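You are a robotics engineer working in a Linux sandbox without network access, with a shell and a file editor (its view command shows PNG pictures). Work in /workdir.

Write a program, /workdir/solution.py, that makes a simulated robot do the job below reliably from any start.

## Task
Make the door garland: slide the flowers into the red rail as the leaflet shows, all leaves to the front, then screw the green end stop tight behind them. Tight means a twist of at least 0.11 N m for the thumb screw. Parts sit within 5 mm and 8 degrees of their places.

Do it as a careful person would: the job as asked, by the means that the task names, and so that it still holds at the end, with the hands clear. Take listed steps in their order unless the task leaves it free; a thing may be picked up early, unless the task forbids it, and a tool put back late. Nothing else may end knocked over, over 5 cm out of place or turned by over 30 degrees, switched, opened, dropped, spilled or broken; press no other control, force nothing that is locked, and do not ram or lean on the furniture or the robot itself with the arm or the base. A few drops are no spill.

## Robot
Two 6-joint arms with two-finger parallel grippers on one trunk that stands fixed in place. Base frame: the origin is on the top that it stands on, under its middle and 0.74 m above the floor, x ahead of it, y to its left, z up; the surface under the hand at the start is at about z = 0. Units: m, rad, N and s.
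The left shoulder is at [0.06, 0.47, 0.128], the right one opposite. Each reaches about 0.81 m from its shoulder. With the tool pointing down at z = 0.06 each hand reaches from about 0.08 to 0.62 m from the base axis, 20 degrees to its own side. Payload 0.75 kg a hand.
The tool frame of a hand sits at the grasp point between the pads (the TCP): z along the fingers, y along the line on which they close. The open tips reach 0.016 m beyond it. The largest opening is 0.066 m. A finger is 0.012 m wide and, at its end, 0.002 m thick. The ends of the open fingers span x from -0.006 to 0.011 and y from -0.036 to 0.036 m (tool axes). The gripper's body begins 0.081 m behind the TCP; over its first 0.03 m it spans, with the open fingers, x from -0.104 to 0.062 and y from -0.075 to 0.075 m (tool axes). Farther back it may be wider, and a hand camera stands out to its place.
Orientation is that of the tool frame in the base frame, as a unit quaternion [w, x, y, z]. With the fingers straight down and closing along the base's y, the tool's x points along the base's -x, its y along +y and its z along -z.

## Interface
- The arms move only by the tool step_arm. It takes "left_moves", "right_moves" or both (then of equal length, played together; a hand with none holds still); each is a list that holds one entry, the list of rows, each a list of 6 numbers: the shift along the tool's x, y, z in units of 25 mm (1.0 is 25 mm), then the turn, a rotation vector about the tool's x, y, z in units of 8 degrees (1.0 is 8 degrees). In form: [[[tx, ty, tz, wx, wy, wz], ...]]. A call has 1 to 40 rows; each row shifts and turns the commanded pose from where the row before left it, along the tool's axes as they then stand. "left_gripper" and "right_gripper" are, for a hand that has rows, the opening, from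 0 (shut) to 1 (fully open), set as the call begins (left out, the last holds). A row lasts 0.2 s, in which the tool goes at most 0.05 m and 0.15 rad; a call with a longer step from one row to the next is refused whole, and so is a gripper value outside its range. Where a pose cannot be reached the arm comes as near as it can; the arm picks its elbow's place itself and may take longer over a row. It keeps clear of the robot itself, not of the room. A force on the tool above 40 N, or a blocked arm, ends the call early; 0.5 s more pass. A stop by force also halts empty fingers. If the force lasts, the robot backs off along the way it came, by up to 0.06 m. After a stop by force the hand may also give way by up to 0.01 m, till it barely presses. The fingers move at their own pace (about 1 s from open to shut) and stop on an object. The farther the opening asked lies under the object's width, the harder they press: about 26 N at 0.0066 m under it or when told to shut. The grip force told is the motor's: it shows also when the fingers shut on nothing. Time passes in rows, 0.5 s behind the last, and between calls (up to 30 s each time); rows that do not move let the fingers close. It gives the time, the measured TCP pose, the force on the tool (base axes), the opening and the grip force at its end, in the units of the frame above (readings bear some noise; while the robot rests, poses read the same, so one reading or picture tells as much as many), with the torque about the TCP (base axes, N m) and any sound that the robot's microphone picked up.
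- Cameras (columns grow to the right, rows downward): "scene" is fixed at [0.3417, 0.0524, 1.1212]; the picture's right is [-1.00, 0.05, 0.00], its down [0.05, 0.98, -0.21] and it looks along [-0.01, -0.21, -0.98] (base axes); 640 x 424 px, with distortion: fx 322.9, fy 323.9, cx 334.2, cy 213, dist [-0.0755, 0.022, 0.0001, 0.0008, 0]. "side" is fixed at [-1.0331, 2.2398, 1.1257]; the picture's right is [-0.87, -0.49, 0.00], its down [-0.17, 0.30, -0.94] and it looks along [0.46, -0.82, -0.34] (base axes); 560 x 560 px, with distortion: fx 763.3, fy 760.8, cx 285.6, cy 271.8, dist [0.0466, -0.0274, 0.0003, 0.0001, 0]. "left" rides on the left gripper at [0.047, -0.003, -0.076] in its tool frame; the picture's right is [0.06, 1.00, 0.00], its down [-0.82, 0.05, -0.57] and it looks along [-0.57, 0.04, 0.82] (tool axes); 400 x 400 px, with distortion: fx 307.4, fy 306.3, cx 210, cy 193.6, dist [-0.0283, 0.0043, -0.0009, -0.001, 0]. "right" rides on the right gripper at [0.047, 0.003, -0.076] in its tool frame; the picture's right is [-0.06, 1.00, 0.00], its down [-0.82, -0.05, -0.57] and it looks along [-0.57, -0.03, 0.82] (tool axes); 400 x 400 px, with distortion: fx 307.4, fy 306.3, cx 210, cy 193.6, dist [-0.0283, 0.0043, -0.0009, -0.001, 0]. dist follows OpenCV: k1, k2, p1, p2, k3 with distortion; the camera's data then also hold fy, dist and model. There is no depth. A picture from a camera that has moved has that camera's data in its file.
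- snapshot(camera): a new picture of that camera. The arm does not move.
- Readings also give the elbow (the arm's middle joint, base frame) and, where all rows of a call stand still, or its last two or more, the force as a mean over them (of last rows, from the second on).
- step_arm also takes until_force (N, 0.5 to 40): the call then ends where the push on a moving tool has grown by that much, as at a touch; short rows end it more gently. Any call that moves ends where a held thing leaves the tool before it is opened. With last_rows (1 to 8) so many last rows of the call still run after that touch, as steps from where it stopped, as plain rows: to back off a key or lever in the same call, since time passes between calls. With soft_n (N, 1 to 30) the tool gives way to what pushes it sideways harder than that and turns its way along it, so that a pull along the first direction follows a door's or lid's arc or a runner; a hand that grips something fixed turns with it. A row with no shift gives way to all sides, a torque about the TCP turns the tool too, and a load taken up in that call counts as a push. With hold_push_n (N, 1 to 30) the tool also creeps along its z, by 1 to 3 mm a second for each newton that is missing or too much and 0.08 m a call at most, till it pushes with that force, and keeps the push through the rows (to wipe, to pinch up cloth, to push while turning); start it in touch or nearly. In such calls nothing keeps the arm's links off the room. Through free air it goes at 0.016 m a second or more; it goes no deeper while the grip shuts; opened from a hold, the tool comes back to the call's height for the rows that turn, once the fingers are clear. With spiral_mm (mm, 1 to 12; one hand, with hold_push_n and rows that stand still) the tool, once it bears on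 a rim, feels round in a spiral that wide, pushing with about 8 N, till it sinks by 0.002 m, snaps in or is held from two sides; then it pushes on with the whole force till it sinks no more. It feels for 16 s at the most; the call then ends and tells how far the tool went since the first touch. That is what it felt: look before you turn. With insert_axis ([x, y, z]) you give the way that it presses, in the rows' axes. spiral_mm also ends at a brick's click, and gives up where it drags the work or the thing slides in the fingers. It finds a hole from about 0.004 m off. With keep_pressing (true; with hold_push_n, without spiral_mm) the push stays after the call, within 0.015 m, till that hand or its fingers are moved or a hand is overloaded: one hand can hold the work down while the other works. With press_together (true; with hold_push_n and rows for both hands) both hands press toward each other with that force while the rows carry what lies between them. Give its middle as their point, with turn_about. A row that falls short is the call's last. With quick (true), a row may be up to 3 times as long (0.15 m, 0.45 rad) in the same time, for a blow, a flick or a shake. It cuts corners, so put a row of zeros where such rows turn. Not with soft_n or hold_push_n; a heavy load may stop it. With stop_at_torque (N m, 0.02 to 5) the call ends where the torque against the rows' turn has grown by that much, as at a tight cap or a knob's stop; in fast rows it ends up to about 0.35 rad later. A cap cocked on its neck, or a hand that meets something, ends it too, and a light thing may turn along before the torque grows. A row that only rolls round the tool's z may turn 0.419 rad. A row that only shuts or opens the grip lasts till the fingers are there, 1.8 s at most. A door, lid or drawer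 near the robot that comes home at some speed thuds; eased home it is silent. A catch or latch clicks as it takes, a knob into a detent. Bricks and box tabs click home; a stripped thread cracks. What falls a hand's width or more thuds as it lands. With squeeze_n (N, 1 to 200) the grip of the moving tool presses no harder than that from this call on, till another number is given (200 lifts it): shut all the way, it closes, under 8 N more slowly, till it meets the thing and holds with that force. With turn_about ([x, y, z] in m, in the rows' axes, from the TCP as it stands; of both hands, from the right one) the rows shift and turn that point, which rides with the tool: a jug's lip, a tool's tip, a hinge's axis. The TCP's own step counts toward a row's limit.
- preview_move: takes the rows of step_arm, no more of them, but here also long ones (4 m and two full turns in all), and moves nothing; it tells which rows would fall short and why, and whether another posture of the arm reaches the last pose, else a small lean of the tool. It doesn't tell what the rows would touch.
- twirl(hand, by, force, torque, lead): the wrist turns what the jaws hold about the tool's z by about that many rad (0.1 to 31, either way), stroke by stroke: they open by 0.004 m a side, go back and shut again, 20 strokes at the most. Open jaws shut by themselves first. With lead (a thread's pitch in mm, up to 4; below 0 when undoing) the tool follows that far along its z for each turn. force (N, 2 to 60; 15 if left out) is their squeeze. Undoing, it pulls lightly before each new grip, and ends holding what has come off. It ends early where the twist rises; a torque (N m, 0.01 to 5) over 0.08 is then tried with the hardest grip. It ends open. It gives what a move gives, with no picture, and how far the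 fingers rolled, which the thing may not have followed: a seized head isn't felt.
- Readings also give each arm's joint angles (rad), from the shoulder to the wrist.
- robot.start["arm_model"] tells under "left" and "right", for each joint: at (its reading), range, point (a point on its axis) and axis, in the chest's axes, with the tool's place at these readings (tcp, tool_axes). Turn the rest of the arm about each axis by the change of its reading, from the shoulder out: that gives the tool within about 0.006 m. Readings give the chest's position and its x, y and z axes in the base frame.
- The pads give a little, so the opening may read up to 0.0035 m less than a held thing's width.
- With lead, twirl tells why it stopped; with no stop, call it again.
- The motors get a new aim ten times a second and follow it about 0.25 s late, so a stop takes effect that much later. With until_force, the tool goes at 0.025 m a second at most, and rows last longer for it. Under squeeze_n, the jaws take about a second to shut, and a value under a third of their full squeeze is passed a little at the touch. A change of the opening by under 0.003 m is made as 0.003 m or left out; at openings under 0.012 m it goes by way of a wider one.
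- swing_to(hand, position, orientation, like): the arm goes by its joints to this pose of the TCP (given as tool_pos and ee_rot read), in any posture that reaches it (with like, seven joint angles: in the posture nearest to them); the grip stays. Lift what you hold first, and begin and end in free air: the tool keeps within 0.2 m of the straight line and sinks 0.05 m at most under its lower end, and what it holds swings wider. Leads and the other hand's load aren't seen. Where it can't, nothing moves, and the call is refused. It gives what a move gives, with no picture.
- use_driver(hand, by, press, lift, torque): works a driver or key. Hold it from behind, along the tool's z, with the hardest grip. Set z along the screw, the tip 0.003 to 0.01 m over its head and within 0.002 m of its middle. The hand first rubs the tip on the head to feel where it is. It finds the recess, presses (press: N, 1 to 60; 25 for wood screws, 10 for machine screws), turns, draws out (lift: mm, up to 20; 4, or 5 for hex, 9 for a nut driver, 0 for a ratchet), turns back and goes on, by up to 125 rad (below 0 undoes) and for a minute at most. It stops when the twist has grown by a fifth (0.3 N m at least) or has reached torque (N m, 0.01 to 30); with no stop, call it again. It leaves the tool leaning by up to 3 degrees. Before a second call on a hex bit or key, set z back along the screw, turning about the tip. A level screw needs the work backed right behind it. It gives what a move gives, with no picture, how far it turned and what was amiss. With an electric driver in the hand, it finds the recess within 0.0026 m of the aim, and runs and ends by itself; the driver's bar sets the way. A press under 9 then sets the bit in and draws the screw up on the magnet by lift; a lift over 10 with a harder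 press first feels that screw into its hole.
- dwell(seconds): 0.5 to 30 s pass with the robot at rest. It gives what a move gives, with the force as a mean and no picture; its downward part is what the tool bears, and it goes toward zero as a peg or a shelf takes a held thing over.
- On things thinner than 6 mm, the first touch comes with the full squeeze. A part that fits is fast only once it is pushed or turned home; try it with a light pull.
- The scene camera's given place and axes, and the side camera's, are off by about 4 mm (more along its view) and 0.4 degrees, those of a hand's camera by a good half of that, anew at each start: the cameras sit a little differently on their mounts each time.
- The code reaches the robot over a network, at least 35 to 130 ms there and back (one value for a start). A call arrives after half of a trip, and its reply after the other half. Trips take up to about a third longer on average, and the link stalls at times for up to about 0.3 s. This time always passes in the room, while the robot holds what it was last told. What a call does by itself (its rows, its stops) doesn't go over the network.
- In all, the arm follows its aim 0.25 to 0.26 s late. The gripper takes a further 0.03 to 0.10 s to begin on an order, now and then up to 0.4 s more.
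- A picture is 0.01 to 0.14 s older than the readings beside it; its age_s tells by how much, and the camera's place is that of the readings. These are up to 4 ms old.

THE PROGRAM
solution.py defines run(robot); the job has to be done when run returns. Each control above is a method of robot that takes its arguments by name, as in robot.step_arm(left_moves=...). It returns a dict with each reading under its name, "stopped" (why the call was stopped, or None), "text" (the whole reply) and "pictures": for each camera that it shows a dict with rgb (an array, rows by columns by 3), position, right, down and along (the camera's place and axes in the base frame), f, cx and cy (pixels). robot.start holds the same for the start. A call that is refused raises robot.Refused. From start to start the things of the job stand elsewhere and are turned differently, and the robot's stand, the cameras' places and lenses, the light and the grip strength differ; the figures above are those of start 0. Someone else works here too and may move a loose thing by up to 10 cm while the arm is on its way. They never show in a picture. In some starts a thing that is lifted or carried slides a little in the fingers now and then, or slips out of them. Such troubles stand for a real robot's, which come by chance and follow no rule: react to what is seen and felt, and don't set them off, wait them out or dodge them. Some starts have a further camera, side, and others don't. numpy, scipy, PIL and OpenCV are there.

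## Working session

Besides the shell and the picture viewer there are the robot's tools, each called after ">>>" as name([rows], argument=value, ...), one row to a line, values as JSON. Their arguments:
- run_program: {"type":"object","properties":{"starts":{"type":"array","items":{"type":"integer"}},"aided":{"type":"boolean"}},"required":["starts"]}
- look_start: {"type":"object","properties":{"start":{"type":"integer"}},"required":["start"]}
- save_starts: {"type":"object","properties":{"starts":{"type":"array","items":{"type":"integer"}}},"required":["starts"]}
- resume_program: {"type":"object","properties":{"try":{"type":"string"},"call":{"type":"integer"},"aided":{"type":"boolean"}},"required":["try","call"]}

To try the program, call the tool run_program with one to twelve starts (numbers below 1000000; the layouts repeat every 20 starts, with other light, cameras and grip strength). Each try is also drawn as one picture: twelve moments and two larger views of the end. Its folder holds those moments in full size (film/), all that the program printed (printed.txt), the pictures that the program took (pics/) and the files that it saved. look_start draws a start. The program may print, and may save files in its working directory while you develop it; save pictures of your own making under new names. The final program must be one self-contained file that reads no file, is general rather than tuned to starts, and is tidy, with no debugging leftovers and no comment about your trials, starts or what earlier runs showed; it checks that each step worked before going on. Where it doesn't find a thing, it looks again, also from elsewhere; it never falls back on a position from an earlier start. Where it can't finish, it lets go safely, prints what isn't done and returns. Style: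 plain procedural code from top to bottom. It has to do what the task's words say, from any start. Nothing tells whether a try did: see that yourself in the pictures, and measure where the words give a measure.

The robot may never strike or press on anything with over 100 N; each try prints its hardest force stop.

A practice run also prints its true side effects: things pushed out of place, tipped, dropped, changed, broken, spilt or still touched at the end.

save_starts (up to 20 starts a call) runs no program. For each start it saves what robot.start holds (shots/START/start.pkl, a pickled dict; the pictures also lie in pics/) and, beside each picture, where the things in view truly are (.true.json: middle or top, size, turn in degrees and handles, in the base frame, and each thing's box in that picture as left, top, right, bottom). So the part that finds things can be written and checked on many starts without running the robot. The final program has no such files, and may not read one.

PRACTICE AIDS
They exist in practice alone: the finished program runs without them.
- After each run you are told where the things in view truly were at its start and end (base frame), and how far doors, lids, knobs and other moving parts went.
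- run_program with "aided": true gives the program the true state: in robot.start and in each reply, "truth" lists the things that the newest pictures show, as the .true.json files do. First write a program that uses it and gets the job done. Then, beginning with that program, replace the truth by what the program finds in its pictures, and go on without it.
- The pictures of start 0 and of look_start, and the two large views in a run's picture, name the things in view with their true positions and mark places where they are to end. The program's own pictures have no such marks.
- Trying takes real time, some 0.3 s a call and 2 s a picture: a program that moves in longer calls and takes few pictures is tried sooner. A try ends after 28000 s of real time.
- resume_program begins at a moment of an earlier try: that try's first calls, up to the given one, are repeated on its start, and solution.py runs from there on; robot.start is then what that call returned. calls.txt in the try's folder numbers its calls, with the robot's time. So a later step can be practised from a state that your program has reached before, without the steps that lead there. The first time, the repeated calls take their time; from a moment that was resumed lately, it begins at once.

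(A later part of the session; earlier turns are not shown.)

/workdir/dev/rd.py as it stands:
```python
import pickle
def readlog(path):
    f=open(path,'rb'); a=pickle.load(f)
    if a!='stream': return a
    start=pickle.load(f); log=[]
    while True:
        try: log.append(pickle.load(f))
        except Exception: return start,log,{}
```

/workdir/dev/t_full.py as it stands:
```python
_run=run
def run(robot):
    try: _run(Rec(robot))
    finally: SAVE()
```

>>> run_program(starts=[41,42,43,44,45,46,47,48,49,50,51,52], aided=true)

```text
start 41: the program ran to its end; ended at 1303 s after 737 calls; force stops 0; side effects: none; picture: runs/018_start41/film.png
truly, at the start (base frame, m): marigold slider middle [0.326, -0.414, 0.01], turned 87.0 degrees; jasmine slider middle [0.383, 0.246, 0.028], turned -42.0 degrees; marigold slider middle [0.422, 0.042, 0.029], turned -90.0 degrees; jasmine slider middle [0.448, -0.394, 0.016], turned 162.0 degrees; rose slider middle [0.542, 0.244, 0.017], turned 132.0 degrees; jasmine slider middle [0.507, -0.3, 0.016], turned 51.0 degrees; marigold slider middle [0.268, -0.096, 0.029], turned -179.0 degrees; jasmine slider middle [0.387, 0.117, 0.028], turned 63.0 degrees; marigold slider middle [0.442, -0.216, 0.029], turned 6.0 degrees; end stop middle [0.263, -0.298, 0.02], turned -82.0 degrees; thumb screw middle [0.333, -0.308, 0.04], turned 90.0 degrees; garland rail middle [0.324, 0.012, 0.019], turned -90.0 degrees; door garland board middle [0.353, -0.028, 0.017], turned -90.0 degrees; door garland leaflet middle [0.598, -0.028, 0.133], turned -90.0 degrees
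truly, at the end (base frame, m): marigold slider middle [0.285, -0.118, 0.035], turned -90.0 degrees; jasmine slider middle [0.318, -0.08, 0.034], turned 90.0 degrees; marigold slider middle [0.285, -0.042, 0.035], turned -90.0 degrees; jasmine slider middle [0.318, 0.145, 0.034], turned 90.0 degrees; rose slider middle [0.286, 0.033, 0.035], turned -90.0 degrees; jasmine slider middle [0.318, 0.07, 0.034], turned 90.0 degrees; marigold slider middle [0.285, 0.108, 0.035], turned -90.0 degrees; jasmine slider middle [0.318, -0.005, 0.034], turned 90.0 degrees; marigold slider middle [0.285, 0.183, 0.035], turned -90.0 degrees; end stop middle [0.317, -0.162, 0.025], turned 89.0 degrees; thumb screw middle [0.317, -0.162, 0.039], turned 77.0 degrees; silk kerchief middle [0.362, 0.459, 0.026], its own corners [[0.254, 0.44, 0.064], [0.275, 0.555, 0.0], [0.502, 0.421, 0.001], [0.413, 0.335, 0.036]], 27% lying open; garland rail middle [0.324, 0.013, 0.019], turned -90.0 degrees; red tape gun middle [0.361, 0.663, 0.029], turned 2.0 degrees; door garland board middle [0.353, -0.028, 0.017], turned -90.0 degrees
The garland is made and its screw is tight.

start 42: the program ran to its end; ended at 1483 s after 823 calls; force stops 0; side effects: none; picture: runs/018_start42/film.png
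truly, at the start (base frame, m): marigold slider middle [0.414, -0.278, 0.029], turned 129.0 degrees; jasmine slider middle [0.428, 0.286, 0.028], turned 37.0 degrees; marigold slider middle [0.436, 0.002, 0.029], turned 25.0 degrees; jasmine slider middle [0.271, -0.382, 0.014], turned 139.0 degrees; rose slider middle [0.575, 0.252, 0.017], turned 104.0 degrees; jasmine slider middle [0.39, 0.118, 0.028], turned 173.0 degrees; marigold slider middle [0.252, -0.133, 0.029], turned -165.0 degrees; jasmine slider middle [0.365, 0.242, 0.028], turned -9.0 degrees; marigold slider middle [0.414, -0.163, 0.029], turned 35.0 degrees; end stop middle [0.263, -0.298, 0.02], turned -82.0 degrees; thumb screw middle [0.318, -0.28, 0.025], turned 164.0 degrees; garland rail middle [0.324, 0.012, 0.019], turned -90.0 degrees; door garland board middle [0.353, -0.028, 0.017], turned -90.0 degrees; door garland leaflet middle [0.611, -0.053, 0.133], turned -90.0 degrees; silk kerchief middle [0.362, 0.459, 0.026], its own corners [[0.254, 0.44, 0.064], [0.275, 0.555, 0.0], [0.502, 0.421, 0.001], [0.413, 0.335, 0.036]], 27% lying open
truly, at the end (base frame, m): marigold slider middle [0.285, 0.183, 0.035], turned -89.0 degrees; jasmine slider middle [0.317, -0.005, 0.034], turned -90.0 degrees; marigold slider middle [0.285, -0.043, 0.035], turned -90.0 degrees; jasmine slider middle [0.318, -0.08, 0.034], turned 90.0 degrees; rose slider middle [0.285, 0.032, 0.035], turned -90.0 degrees; jasmine slider middle [0.317, 0.145, 0.034], turned 90.0 degrees; marigold slider middle [0.284, 0.108, 0.035], turned -90.0 degrees; jasmine slider middle [0.317, 0.07, 0.034], turned -90.0 degrees; marigold slider middle [0.285, -0.118, 0.035], turned -90.0 degrees; end stop middle [0.318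, -0.16, 0.025], turned 90.0 degrees; thumb screw middle [0.318, -0.161, 0.039], turned 118.0 degrees; silk kerchief middle [0.362, 0.459, 0.026], its own corners [[0.254, 0.44, 0.064], [0.275, 0.555, 0.0], [0.502, 0.421, 0.001], [0.413, 0.335, 0.036]], 27% lying open; garland rail middle [0.324, 0.013, 0.019], turned -90.0 degrees; door garland board middle [0.353, -0.027, 0.017], turned -90.0 degrees
Looking again, since a thing is no longer where it was
The garland is made and its screw is tight.

start 43: the program ran to its end; ended at 1236 s after 719 calls; force stops 0; side effects: none; picture: runs/018_start43/film.png
truly, at the start (base frame, m): marigold slider middle [0.195, -0.328, 0.017], turned 172.0 degrees; jasmine slider middle [0.348, 0.245, 0.028], turned -114.0 degrees; marigold slider middle [0.539, -0.3, 0.017], turned 45.0 degrees; jasmine slider middle [0.198, -0.189, 0.014], turned 54.0 degrees; rose slider middle [0.422, 0.182, 0.029], turned -90.0 degrees; jasmine slider middle [0.435, 0.264, 0.028], turned 45.0 degrees; marigold slider middle [0.375, -0.417, 0.017], turned -68.0 degrees; jasmine slider middle [0.396, 0.109, 0.028], turned -132.0 degrees; marigold slider middle [0.418, -0.083, 0.029], turned -74.0 degrees; end stop middle [0.263, -0.298, 0.02], turned -82.0 degrees; thumb screw middle [0.309, -0.313, 0.024], turned 176.0 degrees; silk kerchief middle [0.363, 0.459, 0.026], its own corners [[0.255, 0.44, 0.064], [0.275, 0.555, 0.0], [0.503, 0.421, 0.001], [0.413, 0.335, 0.036]], 27% lying open; red tape gun middle [0.362, 0.663, 0.029], turned 2.0 degrees
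truly, at the end (base frame, m): marigold slider middle [0.286, 0.182, 0.035], turned -90.0 degrees; jasmine slider middle [0.319, 0.069, 0.034], turned 90.0 degrees; marigold slider middle [0.285, -0.044, 0.035], turned -90.0 degrees; jasmine slider middle [0.318, -0.082, 0.034], turned 90.0 degrees; rose slider middle [0.285, 0.031, 0.035], turned -90.0 degrees; jasmine slider middle [0.318, -0.006, 0.034], turned -90.0 degrees; marigold slider middle [0.285, 0.106, 0.035], turned -90.0 degrees; jasmine slider middle [0.319, 0.144, 0.034], turned 90.0 degrees; marigold slider middle [0.285, -0.119, 0.035], turned -90.0 degrees; end stop middle [0.318, -0.163, 0.025], turned 90.0 degrees; thumb screw middle [0.318, -0.163, 0.039], turned 83.0 degrees; silk kerchief middle [0.363, 0.459, 0.026], its own corners [[0.255, 0.44, 0.064], [0.275, 0.555, 0.0], [0.503, 0.421, 0.001], [0.413, 0.335, 0.036]], 27% lying open; red tape gun middle [0.362, 0.663, 0.029], turned 2.0 degrees; garland rail middle [0.325, 0.012, 0.019], turned -90.0 degrees; door garland board middle [0.353, -0.028, 0.017], turned -90.0 degrees
The garland is made and its screw is tight.

start 44: the program ran to its end; ended at 1249 s after 742 calls; force stops 0; side effects: none; picture: runs/018_start44/film.png
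truly, at the start (base frame, m): marigold slider middle [0.454, -0.039, 0.029], turned 16.0 degrees; jasmine slider middle [0.443, 0.289, 0.028], turned -32.0 degrees; marigold slider middle [0.398, 0.086, 0.029], turned 171.0 degrees; jasmine slider middle [0.508, -0.324, 0.014], turned 48.0 degrees; rose slider middle [0.43, 0.189, 0.029], turned -80.0 degrees; jasmine slider middle [0.247, -0.029, 0.028], turned 153.0 degrees; marigold slider middle [0.422, -0.238, 0.029], turned -90.0 degrees; jasmine slider middle [0.531, 0.315, 0.016], turned 6.0 degrees; marigold slider middle [0.222, -0.16, 0.029], turned -4.0 degrees; end stop middle [0.286, -0.286, 0.02], turned -100.0 degrees; thumb screw middle [0.333, -0.308, 0.04], turned 90.0 degrees; garland rail middle [0.324, 0.012, 0.019], turned -90.0 degrees; door garland board middle [0.353, -0.028, 0.017], turned -90.0 degrees; door garland leaflet middle [0.621, -0.045, 0.133], turned -93.0 degrees; silk kerchief middle [0.362, 0.459, 0.026], its own corners [[0.254, 0.44, 0.064], [0.275, 0.555, 0.0], [0.502, 0.421, 0.001], [0.413, 0.335, 0.036]], 27% lying open
truly, at the end (base frame, m): marigold slider middle [0.284, -0.12, 0.035], turned -90.0 degrees; jasmine slider middle [0.318, 0.068, 0.034], turned 90.0 degrees; marigold slider middle [0.284, -0.045, 0.035], turned -90.0 degrees; jasmine slider middle [0.317, -0.082, 0.034], turned -90.0 degrees; rose slider middle [0.285, 0.031, 0.035], turned -90.0 degrees; jasmine slider middle [0.319, 0.143, 0.034], turned 90.0 degrees; marigold slider middle [0.285, 0.106, 0.035], turned -90.0 degrees; jasmine slider middle [0.318, -0.007, 0.034], turned 90.0 degrees; marigold slider middle [0.286, 0.181, 0.035], turned -89.0 degrees; end stop middle [0.318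, -0.163, 0.025], turned -90.0 degrees; thumb screw middle [0.317, -0.162, 0.039], turned 69.0 degrees; silk kerchief middle [0.362, 0.459, 0.026], its own corners [[0.254, 0.44, 0.064], [0.275, 0.555, 0.0], [0.502, 0.421, 0.001], [0.413, 0.335, 0.036]], 27% lying open; garland rail middle [0.324, 0.012, 0.019], turned -90.0 degrees; red tape gun middle [0.361, 0.663, 0.029], turned 2.0 degrees; door garland board middle [0.353, -0.029, 0.017], turned -90.0 degrees
Looking again, since a thing is no longer where it was
The garland is made and its screw is tight.

start 45: the program ran to its end; ended at 1248 s after 724 calls; force stops 0; side effects: none; picture: runs/018_start45/film.png
truly, at the start (base frame, m): marigold slider middle [0.498, -0.286, 0.018], turned -91.0 degrees; jasmine slider middle [0.376, 0.298, 0.028], turned 112.0 degrees; marigold slider middle [0.422, 0.042, 0.029], turned -90.0 degrees; jasmine slider middle [0.442, -0.385, 0.016], turned 8.0 degrees; rose slider middle [0.422, 0.182, 0.029], turned -90.0 degrees; jasmine slider middle [0.45, -0.189, 0.028], turned 48.0 degrees; marigold slider middle [0.347, -0.402, 0.016], turned -35.0 degrees; jasmine slider middle [0.248, -0.03, 0.028], turned -145.0 degrees; marigold slider middle [0.422, -0.098, 0.029], turned -90.0 degrees; end stop middle [0.245, -0.267, 0.02], turned 20.0 degrees; thumb screw middle [0.325, -0.276, 0.025], turned 68.0 degrees; garland rail middle [0.324, 0.012, 0.019], turned -90.0 degrees; door garland board middle [0.353, -0.028, 0.017], turned -90.0 degrees; door garland leaflet middle [0.616, -0.032, 0.133], turned -89.0 degrees; silk kerchief middle [0.362, 0.459, 0.026], its own corners [[0.254, 0.44, 0.064], [0.275, 0.555, 0.0], [0.502,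 0.421, 0.001], [0.413, 0.335, 0.036]], 27% lying open
truly, at the end (base frame, m): marigold slider middle [0.285, -0.119, 0.035], turned -90.0 degrees; jasmine slider middle [0.318, -0.081, 0.034], turned 90.0 degrees; marigold slider middle [0.285, -0.043, 0.035], turned -90.0 degrees; jasmine slider middle [0.318, -0.006, 0.034], turned -90.0 degrees; rose slider middle [0.285, 0.032, 0.035], turned -90.0 degrees; jasmine slider middle [0.319, 0.069, 0.034], turned -90.0 degrees; marigold slider middle [0.285, 0.107, 0.035], turned -90.0 degrees; jasmine slider middle [0.319, 0.145, 0.034], turned 90.0 degrees; marigold slider middle [0.286, 0.182, 0.035], turned -90.0 degrees; end stop middle [0.318, -0.162, 0.025], turned 90.0 degrees; thumb screw middle [0.317, -0.162, 0.039], turned 65.0 degrees; silk kerchief middle [0.362, 0.459, 0.026], its own corners [[0.254, 0.44, 0.064], [0.275, 0.555, 0.0], [0.502, 0.421, 0.001], [0.413, 0.335, 0.036]], 27% lying open; garland rail middle [0.324, 0.012, 0.019], turned -90.0 degrees; red tape gun middle [0.361, 0.663, 0.029], turned 2.0 degrees; door garland board middle [0.353, -0.027, 0.017], turned -90.0 degrees
Looking again, since a thing is no longer where it was
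The garland is made and its screw is tight.

start 46: the program ran to its end; ended at 1250 s after 747 calls; force stops 0; side effects: none; picture: runs/018_start46/film.png
truly, at the start (base frame, m): marigold slider middle [0.35, -0.395, 0.017], turned -114.0 degrees; jasmine slider middle [0.426, 0.297, 0.028], turned 86.0 degrees; marigold slider middle [0.42, 0.096, 0.029], turned 116.0 degrees; jasmine slider middle [0.416, -0.304, 0.028], turned 28.0 degrees; rose slider middle [0.434, 0.191, 0.029], turned -56.0 degrees; jasmine slider middle [0.342, -0.247, 0.028], turned 170.0 degrees; marigold slider middle [0.208, -0.166, 0.019], turned 19.0 degrees; jasmine slider middle [0.547, 0.261, 0.016], turned -23.0 degrees; marigold slider middle [0.428, -0.212, 0.029], turned 1.0 degrees; end stop middle [0.248, -0.317, 0.02], turned 157.0 degrees; thumb screw middle [0.339, -0.33, 0.025], turned -9.0 degrees; garland rail middle [0.324, 0.012, 0.019], turned -90.0 degrees; door garland board middle [0.353, -0.028, 0.017], turned -90.0 degrees; door garland leaflet middle [0.619, -0.046, 0.133], turned -91.0 degrees; silk kerchief middle [0.362, 0.459, 0.026], its own corners [[0.254, 0.44, 0.064], [0.275, 0.555, 0.0], [0.502, 0.421, 0.001], [0.413, 0.335, 0.036]], 27% lying open
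truly, at the end (base frame, m): marigold slider middle [0.284, 0.182, 0.035], turned -90.0 degrees; jasmine slider middle [0.317, -0.006, 0.034], turned 91.0 degrees; marigold slider middle [0.285, -0.044, 0.035], turned -89.0 degrees; jasmine slider middle [0.317, 0.069, 0.034], turned 91.0 degrees; rose slider middle [0.285, 0.031, 0.035], turned -89.0 degrees; jasmine slider middle [0.318, 0.145, 0.034], turned 90.0 degrees; marigold slider middle [0.284, 0.107, 0.035], turned -90.0 degrees; jasmine slider middle [0.317, -0.081, 0.034], turned -90.0 degrees; marigold slider middle [0.285, -0.119, 0.035], turned -90.0 degrees; end stop middle [0.318, -0.163, 0.025], turned -89.0 degrees; thumb screw middle [0.318, -0.162, 0.039], turned 54.0 degrees; silk kerchief middle [0.362, 0.459, 0.026], its own corners [[0.254, 0.44, 0.064], [0.275, 0.555, 0.0], [0.502, 0.421, 0.001], [0.413, 0.335, 0.036]], 27% lying open; garland rail middle [0.324, 0.012, 0.019], turned -90.0 degrees; red tape gun middle [0.361, 0.663, 0.029], turned 2.0 degrees; door garland board middle [0.353, -0.028, 0.017], turned -90.0 degrees
The garland is made and its screw is tight.

start 47: the program ran to its end; ended at 1200 s after 696 calls; force stops 0; side effects: none; picture: runs/018_start47/film.png
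truly, at the start (base frame, m): marigold slider middle [0.398, -0.125, 0.029], turned -166.0 degrees; jasmine slider middle [0.455, 0.252, 0.028], turned -90.0 degrees; marigold slider middle [0.422, 0.042, 0.029], turned -90.0 degrees; jasmine slider middle [0.421, -0.349, 0.028], turned -80.0 degrees; rose slider middle [0.539, 0.254, 0.017], turned 63.0 degrees; jasmine slider middle [0.406, 0.263, 0.028], turned 69.0 degrees; marigold slider middle [0.256, -0.359, 0.029], turned 87.0 degrees; jasmine slider middle [0.455, 0.112, 0.028], turned -90.0 degrees; marigold slider middle [0.209, -0.126, 0.023], turned 168.0 degrees; end stop middle [0.263, -0.298, 0.02], turned -82.0 degrees; thumb screw middle [0.333, -0.308, 0.04], turned 90.0 degrees; garland rail middle [0.324, 0.012, 0.019], turned -90.0 degrees; door garland board middle [0.353, -0.028, 0.017], turned -90.0 degrees; door garland leaflet middle [0.606, -0.028, 0.133], turned -88.0 degrees; silk kerchief middle [0.362, 0.459, 0.026], its own corners [[0.254, 0.44, 0.064], [0.275, 0.555, 0.0], [0.502, 0.421, 0.001], [0.413, 0.335, 0.036]], 27% lying open
truly, at the end (base frame, m): marigold slider middle [0.285, -0.121, 0.035], turned -90.0 degrees; jasmine slider middle [0.318, -0.084, 0.034], turned 90.0 degrees; marigold slider middle [0.285, -0.046, 0.035], turned -90.0 degrees; jasmine slider middle [0.317, 0.142, 0.034], turned 90.0 degrees; rose slider middle [0.285, 0.029, 0.035], turned -90.0 degrees; jasmine slider middle [0.317, -0.008, 0.034], turned -90.0 degrees; marigold slider middle [0.285, 0.104, 0.035], turned -90.0 degrees; jasmine slider middle [0.317, 0.067, 0.034], turned 90.0 degrees; marigold slider middle [0.284, 0.18, 0.035], turned -89.0 degrees; end stop middle [0.318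, -0.162, 0.025], turned -90.0 degrees; thumb screw middle [0.318, -0.162, 0.039], turned 80.0 degrees; silk kerchief middle [0.362, 0.459, 0.026], its own corners [[0.254, 0.44, 0.064], [0.275, 0.555, 0.0], [0.502, 0.421, 0.001], [0.413, 0.335, 0.036]], 27% lying open; red tape gun middle [0.361, 0.663, 0.029], turned 2.0 degrees; garland rail middle [0.324, 0.012, 0.019], turned -90.0 degrees; door garland board middle [0.353, -0.028, 0.017], turned -90.0 degrees
The garland is made and its screw is tight.

start 48: the program ran to its end; ended at 1220 s after 718 calls; force stops 0; side effects: none; picture: runs/018_start48/film.png
truly, at the start (base frame, m): marigold slider middle [0.185, -0.198, 0.017], turned 178.0 degrees; jasmine slider middle [0.432, 0.265, 0.028], turned -32.0 degrees; marigold slider middle [0.422, 0.042, 0.029], turned -90.0 degrees; jasmine slider middle [0.255, -0.203, 0.028], turned -1.0 degrees; rose slider middle [0.422, 0.182, 0.029], turned -90.0 degrees; jasmine slider middle [0.235, -0.103, 0.028], turned -178.0 degrees; marigold slider middle [0.39, -0.307, 0.029], turned 165.0 degrees; jasmine slider middle [0.545, 0.273, 0.016], turned 151.0 degrees; marigold slider middle [0.445, -0.155, 0.029], turned 168.0 degrees; end stop middle [0.263, -0.298, 0.02], turned -82.0 degrees; thumb screw middle [0.333, -0.308, 0.04], turned 90.0 degrees; garland rail middle [0.324, 0.012, 0.019], turned -90.0 degrees; door garland board middle [0.353, -0.028, 0.017], turned -90.0 degrees; door garland leaflet middle [0.623, 0.0, 0.133], turned -90.0 degrees
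truly, at the end (base frame, m): marigold slider middle [0.286, 0.183, 0.035], turned -90.0 degrees; jasmine slider middle [0.319, -0.005, 0.034], turned -90.0 degrees; marigold slider middle [0.286, -0.043, 0.035], turned -90.0 degrees; jasmine slider middle [0.318, 0.145, 0.034], turned 90.0 degrees; rose slider middle [0.286, 0.032, 0.035], turned -90.0 degrees; jasmine slider middle [0.318, 0.07, 0.034], turned -90.0 degrees; marigold slider middle [0.286, 0.108, 0.035], turned -90.0 degrees; jasmine slider middle [0.319, -0.08, 0.034], turned -89.0 degrees; marigold slider middle [0.286, -0.118, 0.035], turned -91.0 degrees; end stop middle [0.319, -0.161, 0.025], turned -90.0 degrees; thumb screw middle [0.319, -0.161, 0.039], turned 80.0 degrees; silk kerchief middle [0.363, 0.459, 0.026], its own corners [[0.255, 0.44, 0.064], [0.275, 0.555, 0.0], [0.503, 0.421, 0.001], [0.413, 0.335, 0.036]], 27% lying open; garland rail middle [0.325, 0.013, 0.019], turned -90.0 degrees; door garland board middle [0.354, -0.027, 0.017], turned -90.0 degrees
The garland is made and its screw is tight.

start 49: the program ran to its end; ended at 1395 s after 743 calls; force stops 0; side effects: none; picture: runs/018_start49/film.png
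truly, at the start (base frame, m): marigold slider middle [0.432, -0.167, 0.029], turned 86.0 degrees; jasmine slider middle [0.421, 0.124, 0.028], turned 127.0 degrees; marigold slider middle [0.253, 0.034, 0.029], turned 169.0 degrees; jasmine slider middle [0.262, -0.135, 0.028], turned -23.0 degrees; rose slider middle [0.51, 0.247, 0.018], turned -71.0 degrees; jasmine slider middle [0.395, 0.036, 0.028], turned 150.0 degrees; marigold slider middle [0.37, -0.354, 0.019], turned -167.0 degrees; jasmine slider middle [0.362, 0.269, 0.028], turned -55.0 degrees; marigold slider middle [0.395, -0.055, 0.029], turned 174.0 degrees; end stop middle [0.243, -0.287, 0.02], turned -51.0 degrees; thumb screw middle [0.333, -0.27, 0.025], turned 7.0 degrees; garland rail middle [0.324, 0.012, 0.019], turned -90.0 degrees; door garland board middle [0.353, -0.028, 0.017], turned -90.0 degrees; door garland leaflet middle [0.608, -0.031, 0.133], turned -90.0 degrees
truly, at the end (base frame, m): marigold slider middle [0.285, 0.183, 0.035], turned -90.0 degrees; jasmine slider middle [0.318, -0.005, 0.034], turned -89.0 degrees; marigold slider middle [0.285, -0.043, 0.035], turned -89.0 degrees; jasmine slider middle [0.318, 0.145, 0.034], turned -90.0 degrees; rose slider middle [0.286, 0.032, 0.035], turned -89.0 degrees; jasmine slider middle [0.318, 0.07, 0.034], turned -90.0 degrees; marigold slider middle [0.286, 0.107, 0.035], turned -90.0 degrees; jasmine slider middle [0.318, -0.081, 0.034], turned -89.0 degrees; marigold slider middle [0.286, -0.119, 0.035], turned -89.0 degrees; end stop middle [0.319, -0.161, 0.025], turned 90.0 degrees; thumb screw middle [0.318, -0.162, 0.039], turned 143.0 degrees; silk kerchief middle [0.363, 0.459, 0.026], its own corners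 [[0.255, 0.44, 0.064], [0.275, 0.555, 0.0], [0.503, 0.421, 0.001], [0.413, 0.335, 0.036]], 27% lying open; red tape gun middle [0.362, 0.663, 0.029], turned 2.0 degrees; garland rail middle [0.325, 0.013, 0.019], turned -90.0 degrees; door garland board middle [0.353, -0.028, 0.017], turned -90.0 degrees
Looking again, since a thing is no longer where it was
The garland is made and its screw is tight.

start 50: the program ran to its end; ended at 1395 s after 793 calls; force stops 0; side effects: none; picture: runs/018_start50/film.png
truly, at the start (base frame, m): marigold slider middle [0.199, -0.205, 0.017], turned -8.0 degrees; jasmine slider middle [0.462, 0.259, 0.028], turned -99.0 degrees; marigold slider middle [0.422, 0.042, 0.029], turned -90.0 degrees; jasmine slider middle [0.461, -0.38, 0.016], turned -149.0 degrees; rose slider middle [0.435, 0.163, 0.029], turned -167.0 degrees; jasmine slider middle [0.431, -0.13, 0.028], turned -120.0 degrees; marigold slider middle [0.327, -0.431, 0.017], turned 28.0 degrees; jasmine slider middle [0.523, 0.259, 0.016], turned 97.0 degrees; marigold slider middle [0.245, -0.06, 0.029], turned -35.0 degrees; end stop middle [0.285, -0.286, 0.02], turned -55.0 degrees; thumb screw middle [0.333, -0.308, 0.04], turned 90.0 degrees; garland rail middle [0.324, 0.012, 0.019], turned -90.0 degrees; door garland board middle [0.353, -0.028, 0.017], turned -90.0 degrees; door garland leaflet middle [0.629, 0.001, 0.133], turned -91.0 degrees
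truly, at the end (base frame, m): marigold slider middle [0.285, -0.119, 0.035], turned -90.0 degrees; jasmine slider middle [0.317, -0.006, 0.034], turned -90.0 degrees; marigold slider middle [0.285, -0.043, 0.035], turned -90.0 degrees; jasmine slider middle [0.318, 0.145, 0.034], turned -90.0 degrees; rose slider middle [0.284, 0.032, 0.035], turned -90.0 degrees; jasmine slider middle [0.317, 0.07, 0.034], turned -90.0 degrees; marigold slider middle [0.284, 0.107, 0.035], turned -90.0 degrees; jasmine slider middle [0.317, -0.081, 0.034], turned 90.0 degrees; marigold slider middle [0.284, 0.182, 0.035], turned -90.0 degrees; end stop middle [0.318, -0.163, 0.025], turned -90.0 degrees; thumb screw middle [0.318, -0.162, 0.039], turned 49.0 degrees; silk kerchief middle [0.362, 0.459, 0.026], its own corners [[0.254, 0.44, 0.064], [0.275, 0.555, 0.0], [0.502, 0.421, 0.001], [0.413, 0.335, 0.036]], 27% lying open; red tape gun middle [0.361, 0.663, 0.029], turned 2.0 degrees; garland rail middle [0.324, 0.012, 0.019], turned -90.0 degrees; door garland board middle [0.353, -0.028, 0.017], turned -90.0 degrees
Looking again, since a thing is no longer where it was
Looking again, since a flower did not slide along the rail
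The garland is made and its screw is tight.

start 51: the program ran to its end; ended at 1212 s after 719 calls; force stops 0; side effects: none; picture: runs/018_start51/film.png
truly, at the start (base frame, m): marigold slider middle [0.53, -0.383, 0.017], turned -16.0 degrees; jasmine slider middle [0.424, 0.254, 0.028], turned -17.0 degrees; marigold slider middle [0.535, 0.257, 0.017], turned 118.0 degrees; jasmine slider middle [0.226, -0.127, 0.028], turned 38.0 degrees; rose slider middle [0.422, 0.182, 0.029], turned -90.0 degrees; jasmine slider middle [0.407, 0.034, 0.028], turned -15.0 degrees; marigold slider middle [0.181, -0.287, 0.017], turned -18.0 degrees; jasmine slider middle [0.378, 0.124, 0.028], turned -76.0 degrees; marigold slider middle [0.422, -0.098, 0.029], turned -90.0 degrees; end stop middle [0.245, -0.282, 0.02], turned 85.0 degrees; thumb screw middle [0.351, -0.29, 0.025], turned -79.0 degrees; garland rail middle [0.324, 0.012, 0.019], turned -90.0 degrees; door garland board middle [0.353, -0.028, 0.017], turned -90.0 degrees; door garland leaflet middle [0.62, -0.05, 0.133], turned -90.0 degrees; silk kerchief middle [0.363, 0.459, 0.026], its own corners [[0.255, 0.44, 0.064], [0.275, 0.555, 0.0], [0.503, 0.421, 0.001], [0.413, 0.335, 0.036]], 27% lying open
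truly, at the end (base frame, m): marigold slider middle [0.285, 0.182, 0.035], turned -90.0 degrees; jasmine slider middle [0.318, -0.081, 0.034], turned -90.0 degrees; marigold slider middle [0.285, -0.044, 0.035], turned -90.0 degrees; jasmine slider middle [0.318, 0.144, 0.034], turned -90.0 degrees; rose slider middle [0.285, 0.031, 0.035], turned -90.0 degrees; jasmine slider middle [0.318, 0.069, 0.034], turned -90.0 degrees; marigold slider middle [0.285, 0.107, 0.035], turned -90.0 degrees; jasmine slider middle [0.317, -0.006, 0.034], turned -90.0 degrees; marigold slider middle [0.285, -0.119, 0.035], turned -90.0 degrees; end stop middle [0.317, -0.163, 0.025], turned 90.0 degrees; thumb screw middle [0.317, -0.162, 0.039], turned 103.0 degrees; silk kerchief middle [0.363, 0.459, 0.026], its own corners [[0.255, 0.44, 0.064], [0.275, 0.555, 0.0], [0.503, 0.421, 0.001], [0.413, 0.335, 0.036]], 27% lying open; garland rail middle [0.324, 0.012, 0.019], turned -90.0 degrees; red tape gun middle [0.362, 0.663, 0.029], turned 2.0 degrees
The garland is made and its screw is tight.

start 52: the program ran to its end; ended at 1370 s after 759 calls; force stops 0; side effects: none; picture: runs/018_start52/film.png
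truly, at the start (base frame, m): marigold slider middle [0.231, -0.057, 0.029], turned -72.0 degrees; jasmine slider middle [0.367, 0.264, 0.028], turned 143.0 degrees; marigold slider middle [0.422, 0.042, 0.029], turned -90.0 degrees; jasmine slider middle [0.176, -0.292, 0.016], turned 178.0 degrees; rose slider middle [0.418, 0.163, 0.029], turned 75.0 degrees; jasmine slider middle [0.442, -0.013, 0.028], turned 123.0 degrees; marigold slider middle [0.475, -0.419, 0.017], turned 35.0 degrees; jasmine slider middle [0.547, 0.273, 0.016], turned 8.0 degrees; marigold slider middle [0.431, -0.114, 0.029], turned 87.0 degrees; end stop middle [0.263, -0.298, 0.02], turned -82.0 degrees; thumb screw middle [0.322, -0.328, 0.025], turned -19.0 degrees; garland rail middle [0.324, 0.012, 0.019], turned -90.0 degrees; door garland board middle [0.353, -0.028, 0.017], turned -90.0 degrees; door garland leaflet middle [0.627, -0.053, 0.133], turned -90.0 degrees; silk kerchief middle [0.363, 0.459, 0.026], its own corners [[0.255, 0.44, 0.064], [0.275, 0.555, 0.0], [0.503, 0.421, 0.001], [0.413, 0.335, 0.036]], 27% lying open
truly, at the end (base frame, m): marigold slider middle [0.285, 0.183, 0.035], turned -90.0 degrees; jasmine slider middle [0.318, -0.005, 0.034], turned -89.0 degrees; marigold slider middle [0.285, -0.043, 0.035], turned -89.0 degrees; jasmine slider middle [0.318, 0.146, 0.034], turned 90.0 degrees; rose slider middle [0.285, 0.032, 0.035], turned -89.0 degrees; jasmine slider middle [0.318, 0.07, 0.034], turned 91.0 degrees; marigold slider middle [0.285, 0.108, 0.035], turned -90.0 degrees; jasmine slider middle [0.318, -0.08, 0.034], turned -90.0 degrees; marigold slider middle [0.285, -0.118, 0.035], turned -90.0 degrees; end stop middle [0.318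, -0.162, 0.025], turned -90.0 degrees; thumb screw middle [0.319, -0.161, 0.039], turned 101.0 degrees; silk kerchief middle [0.363, 0.459, 0.026], its own corners [[0.255, 0.44, 0.064], [0.275, 0.555, 0.0], [0.503, 0.421, 0.001], [0.413, 0.335, 0.036]], 27% lying open; garland rail middle [0.325, 0.013, 0.019], turned -90.0 degrees; red tape gun middle [0.362, 0.663, 0.029], turned 2.0 degrees
Looking again, since a thing is no longer where it was
The garland is made and its screw is tight.
```

```bash
cd /workdir && ls && ls runs 2>/dev/null | tail -20
```

```text
bak
dev
pics
runs
shots
solution.py
src
start0
v
017_start14
017_start15
017_start16
017_start17
017_start18
017_start24
017_start37
017_start40
018_start41
018_start42
018_start43
018_start44
018_start45
018_start46
018_start47
018_start48
018_start49
018_start50
018_start51
018_start52
```

```bash
cd /workdir && cat dev/sm.py && cat dev/build.sh && python dev/sm.py 018 2>&1 | head -150
```

```text
exec(open('/workdir/dev/rd.py').read())
# one-screen summary of logs
import pickle,sys,numpy as np,glob,os
for d in sorted(sum((glob.glob(f'/workdir/runs/{a}*') for a in sys.argv[1:] if a[0]!='-'),[])):
    if not os.path.exists(d+'/log.pkl'): continue
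    start,log,_=readlog(d+'/log.pkl'); n=0; out=[]; N={}
    for e in log:
        n=e.get('n',n)
        if e['call']!='note':
            if 'sound' in e['out'].get('text','') : out.append(f"{n}:SOUND({[l for l in e['out']['text'].split(chr(10)) if 'sound' in l][0][-30:]})")
            continue
        t=e['tag']
        if t=='take': out.append(f"{n}:{e['hand'][0]}{'.. GW   OYSR'[0:0]}{ {2:'G',3:'W',6:'O',7:'Y',8:'S',9:'R'}[e['kind']]}"+(f"t{e['tilt']}" if e['tilt']>3 else '')+(f"b{e['b']}" if e['b'] else '')+('' if e.get('direct',abs(e['to'][2]-.018)<.001) else '>'))
        elif t=='SETBACK': out.append(f"{n}:!!{e['why'][:45]}")
        elif t=='load' and (e['q']<.65 or abs(e['change'][:3]).max()>3 or abs(e['change'][3:]).max()>8): out.append(f"{n}:load{e['q']:.2f}{np.round(e['change']).astype(int).tolist()}".replace(' ',''))
        elif t=='inrail' and e['q']>0.2 and (e['q']<.55 or e['found']<.4 or e['gain']<220): out.append(f"{n}:rail q{e['q']:.2f} f{e['found']:.2f} g{e['gain']:.0f}")
        elif t=='board' and e['far']>.003: out.append(f"{n}:board{e['far']*1000:.1f}")
        elif t=='touch': out.append(f"{n}:touch{np.round(e['off']*1000,1).tolist()}".replace(' ',''))
        elif t=='rail':
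            if e['found']<.5 or abs(e['at'][:3]).max()>.002: out.append(f"{n}:RAIL{e['found']:.2f}{np.round(e['at'][:3]*1e3).astype(int).tolist()}".replace(' ',''))
        elif t=='stop': out.append(f"stop{e['q']:.2f}y{e['at'][1]*1e3:.0f}")
        elif t not in('load','inrail','board','settle','standing') : out.append(f"{n}:{t}"+''.join(f" {k}={np.round(v,3).tolist() if not isinstance(v,str) else v}" for k,v in e.items() if k not in('call','tag')))
    print(os.path.basename(d),n,' '.join(out))
#!/bin/bash
# build.sh dev | final
cd /workdir
if [ "$1" = dev ]; then cat src/*.py dev/rec.py dev/t_full.py > solution.py; else cat src/*.py | grep -v '^ *LOG(' > solution.py; fi
python -c "exec(open('solution.py').read())" && wc -l solution.py
018_start41 737 31:rY> 58:rO 104:RAIL0.43[0,0,0] 105:rW 151:rY 195:rWb10 243:lRb30> 276:rR 318:rWb-30> 343:rW 393:rYb25 437:lW> 464:rW 508:rOt136b85> 517:rOt137b-100> 547:rO 582:RAIL0.37[0,0,0] 583:rG 607:rSb-30 stop0.90y-2 632:touch[0.5,-1.0,-5.3]
018_start42 823 31:rY> 54:rO 94:lW> 97:!!a thing is no longer where it was 127:lW> 149:rW 193:rY 244:lW> 267:rW 313:lR> 339:rR 387:lW> 414:rW 463:rYb20 516:rWt80b65> 547:rW 599:rO 640:RAIL0.35[0,0,0] 641:rG 667:rSt90b90> 691:rSt75b-35 stop0.91y-1 715:touch[-0.7,-0.0,-3.4]
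018_start43 719 31:rOb20 67:RAIL0.47[0,0,0] 68:rWb30> 91:rW 139:rY 185:lW> 208:rW 255:lR> 280:rR 332:lW> 353:rW 403:rYb15 448:rWt77b-40> 476:rW 524:rOb5 560:RAIL0.34[0,0,0] 561:rG 572:load0.96[0,0,4,0,1,0] 583:rSt89b90> 605:rSt89b-50 617:RAIL0.00[0,0,0] 619:RAIL0.00[0,0,0] stop0.77y-1 624:touch[0.0,-0.1,-2.8]
018_start44 742 31:rW> 33:!!a thing is no longer where it was 64:rW> 89:rO 134:rW 182:rY 228:lW> 250:rW 295:lR> 317:rR 356:lW> 382:rW 420:rYb25 436:load0.87[-5,0,-1,-6,-2,1] 469:rWt91b-55> 490:rW 528:rail q0.54 f0.43 g380 529:rOb15 561:RAIL0.35[0,0,0] 562:rGb25 582:rSb-30 597:RAIL0.49[1,0,0] stop0.78y-1 607:touch[2.4,2.6,-0.2] stop0.84y-0 618:touch[-0.3,-0.1,-3.2]
018_start45 724 31:rW> 54:rO 98:RAIL0.44[0,0,0] 99:rW 101:!!a thing is no longer where it was 132:rW 177:rYt11b5 191:load0.91[-5,1,3,-2,14,-2] 223:rW 276:lR> 302:rR 348:rW 397:rYb-25 443:lW> 465:rW 508:rOb25 543:RAIL0.40[0,0,0] 544:rG 569:rSt90b90> 587:rSt89b-50 598:RAIL0.00[0,0,0] stop0.82y-1 612:touch[-0.2,-0.9,-5.2] 622:RAIL0.00[0,0,0]
018_start46 747 31:rO 78:rW 99:rW 149:rY 202:rW 249:lR> 278:rR 325:lW> 349:rW 396:rYb25 445:lWb5> 471:rW 521:rO 554:RAIL0.32[1,0,0] 555:rG 579:rSt89b-90> 609:rSt91b-50 625:RAIL0.00[0,0,0] stop0.79y-1 640:touch[0.5,-1.1,-3.6]
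018_start47 696 31:rOt8b5 82:rW 134:rY 176:lWb5> 197:rW 247:lRb10> 273:rR 322:lW> 345:rW 392:rYb-25 435:lW> 459:rW 508:rO 541:RAIL0.33[-1,0,0] 542:rG 571:rSb-30 stop0.77y-1 591:touch[-0.2,-0.1,-3.2]
018_start48 718 31:rW> 53:rW> 74:rO 125:rW 172:rail q0.54 f0.69 g246 173:rY 215:rW 262:lR> 286:rR 332:lW> 357:rW 407:rYb25 453:lWb15> 480:rW 525:rO 557:RAIL0.40[1,0,0] 558:rG 584:rSb-30 stop0.61y-1 607:touch[0.1,-0.3,-4.2]
018_start49 743 31:rY> 33:!!a thing is no longer where it was 64:rYb-10> 86:rW> 106:rO 145:RAIL0.36[0,0,0] 146:rW 185:rail q0.54 f0.59 g222 186:rYb15 208:board4.4 210:board2 far=0.004 257:rWb-20 303:lRb5> 325:rR 371:lW> 397:rW 446:rY 487:lW> 511:rW 562:rO 597:RAIL0.31[0,0,0] 598:rG 621:rSt91b-55 632:RAIL0.00[0,0,0] 634:RAIL0.00[0,0,0] 639:touch[0.1,-0.8,-4.4] 649:RAIL0.00[0,0,0]
018_start50 793 31:rO 70:RAIL0.44[0,0,0] 71:rW 117:rY 139:!!a thing is no longer where it was 170:rGb10> 183:load0.87[5,0,2,0,2,0] 234:rYt95b-60> 246:load0.42[0,0,1,1,-2,1] 261:rY 301:rW 340:rail q0.54 f0.44 g333 341:lR> 369:rR 409:lW> 432:rW 477:rYb25 520:lWb10> 544:rW 588:rO 624:RAIL0.37[1,0,0] 625:rG 652:rSb-30 stop0.80y-1 674:touch[-0.4,-0.2,-3.4]
018_start51 719 31:rW> 55:rOb5 101:RAIL0.50[0,0,0] 102:rW 145:rY 189:rWb25 238:lR> 261:rR 302:rWb-30> 322:rW 368:lY> 397:rY 444:lW> 467:rW 507:rO 547:RAIL0.36[0,0,0] 548:rG 574:rSt90b-90> 595:rSt89b-50 611:RAIL0.00[0,0,0] stop0.78y0 619:touch[0.0,0.3,-3.5]
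018_start52 759 31:rO 75:RAIL0.49[0,0,0] 76:rW 125:rY 172:rWb-15 221:lR> 245:rR 291:lW> 314:rW 358:rYb25 408:lWt177b-140> 431:rWt91b-60> 443:rWt102b75> 478:rW 480:!!a thing is no longer where it was 511:rW 562:rO 598:RAIL0.40[0,0,0] 599:rG 629:rSt91b-45 641:RAIL0.00[0,0,0] stop0.83y-1 652:touch[0.1,-0.5,-3.5]
```

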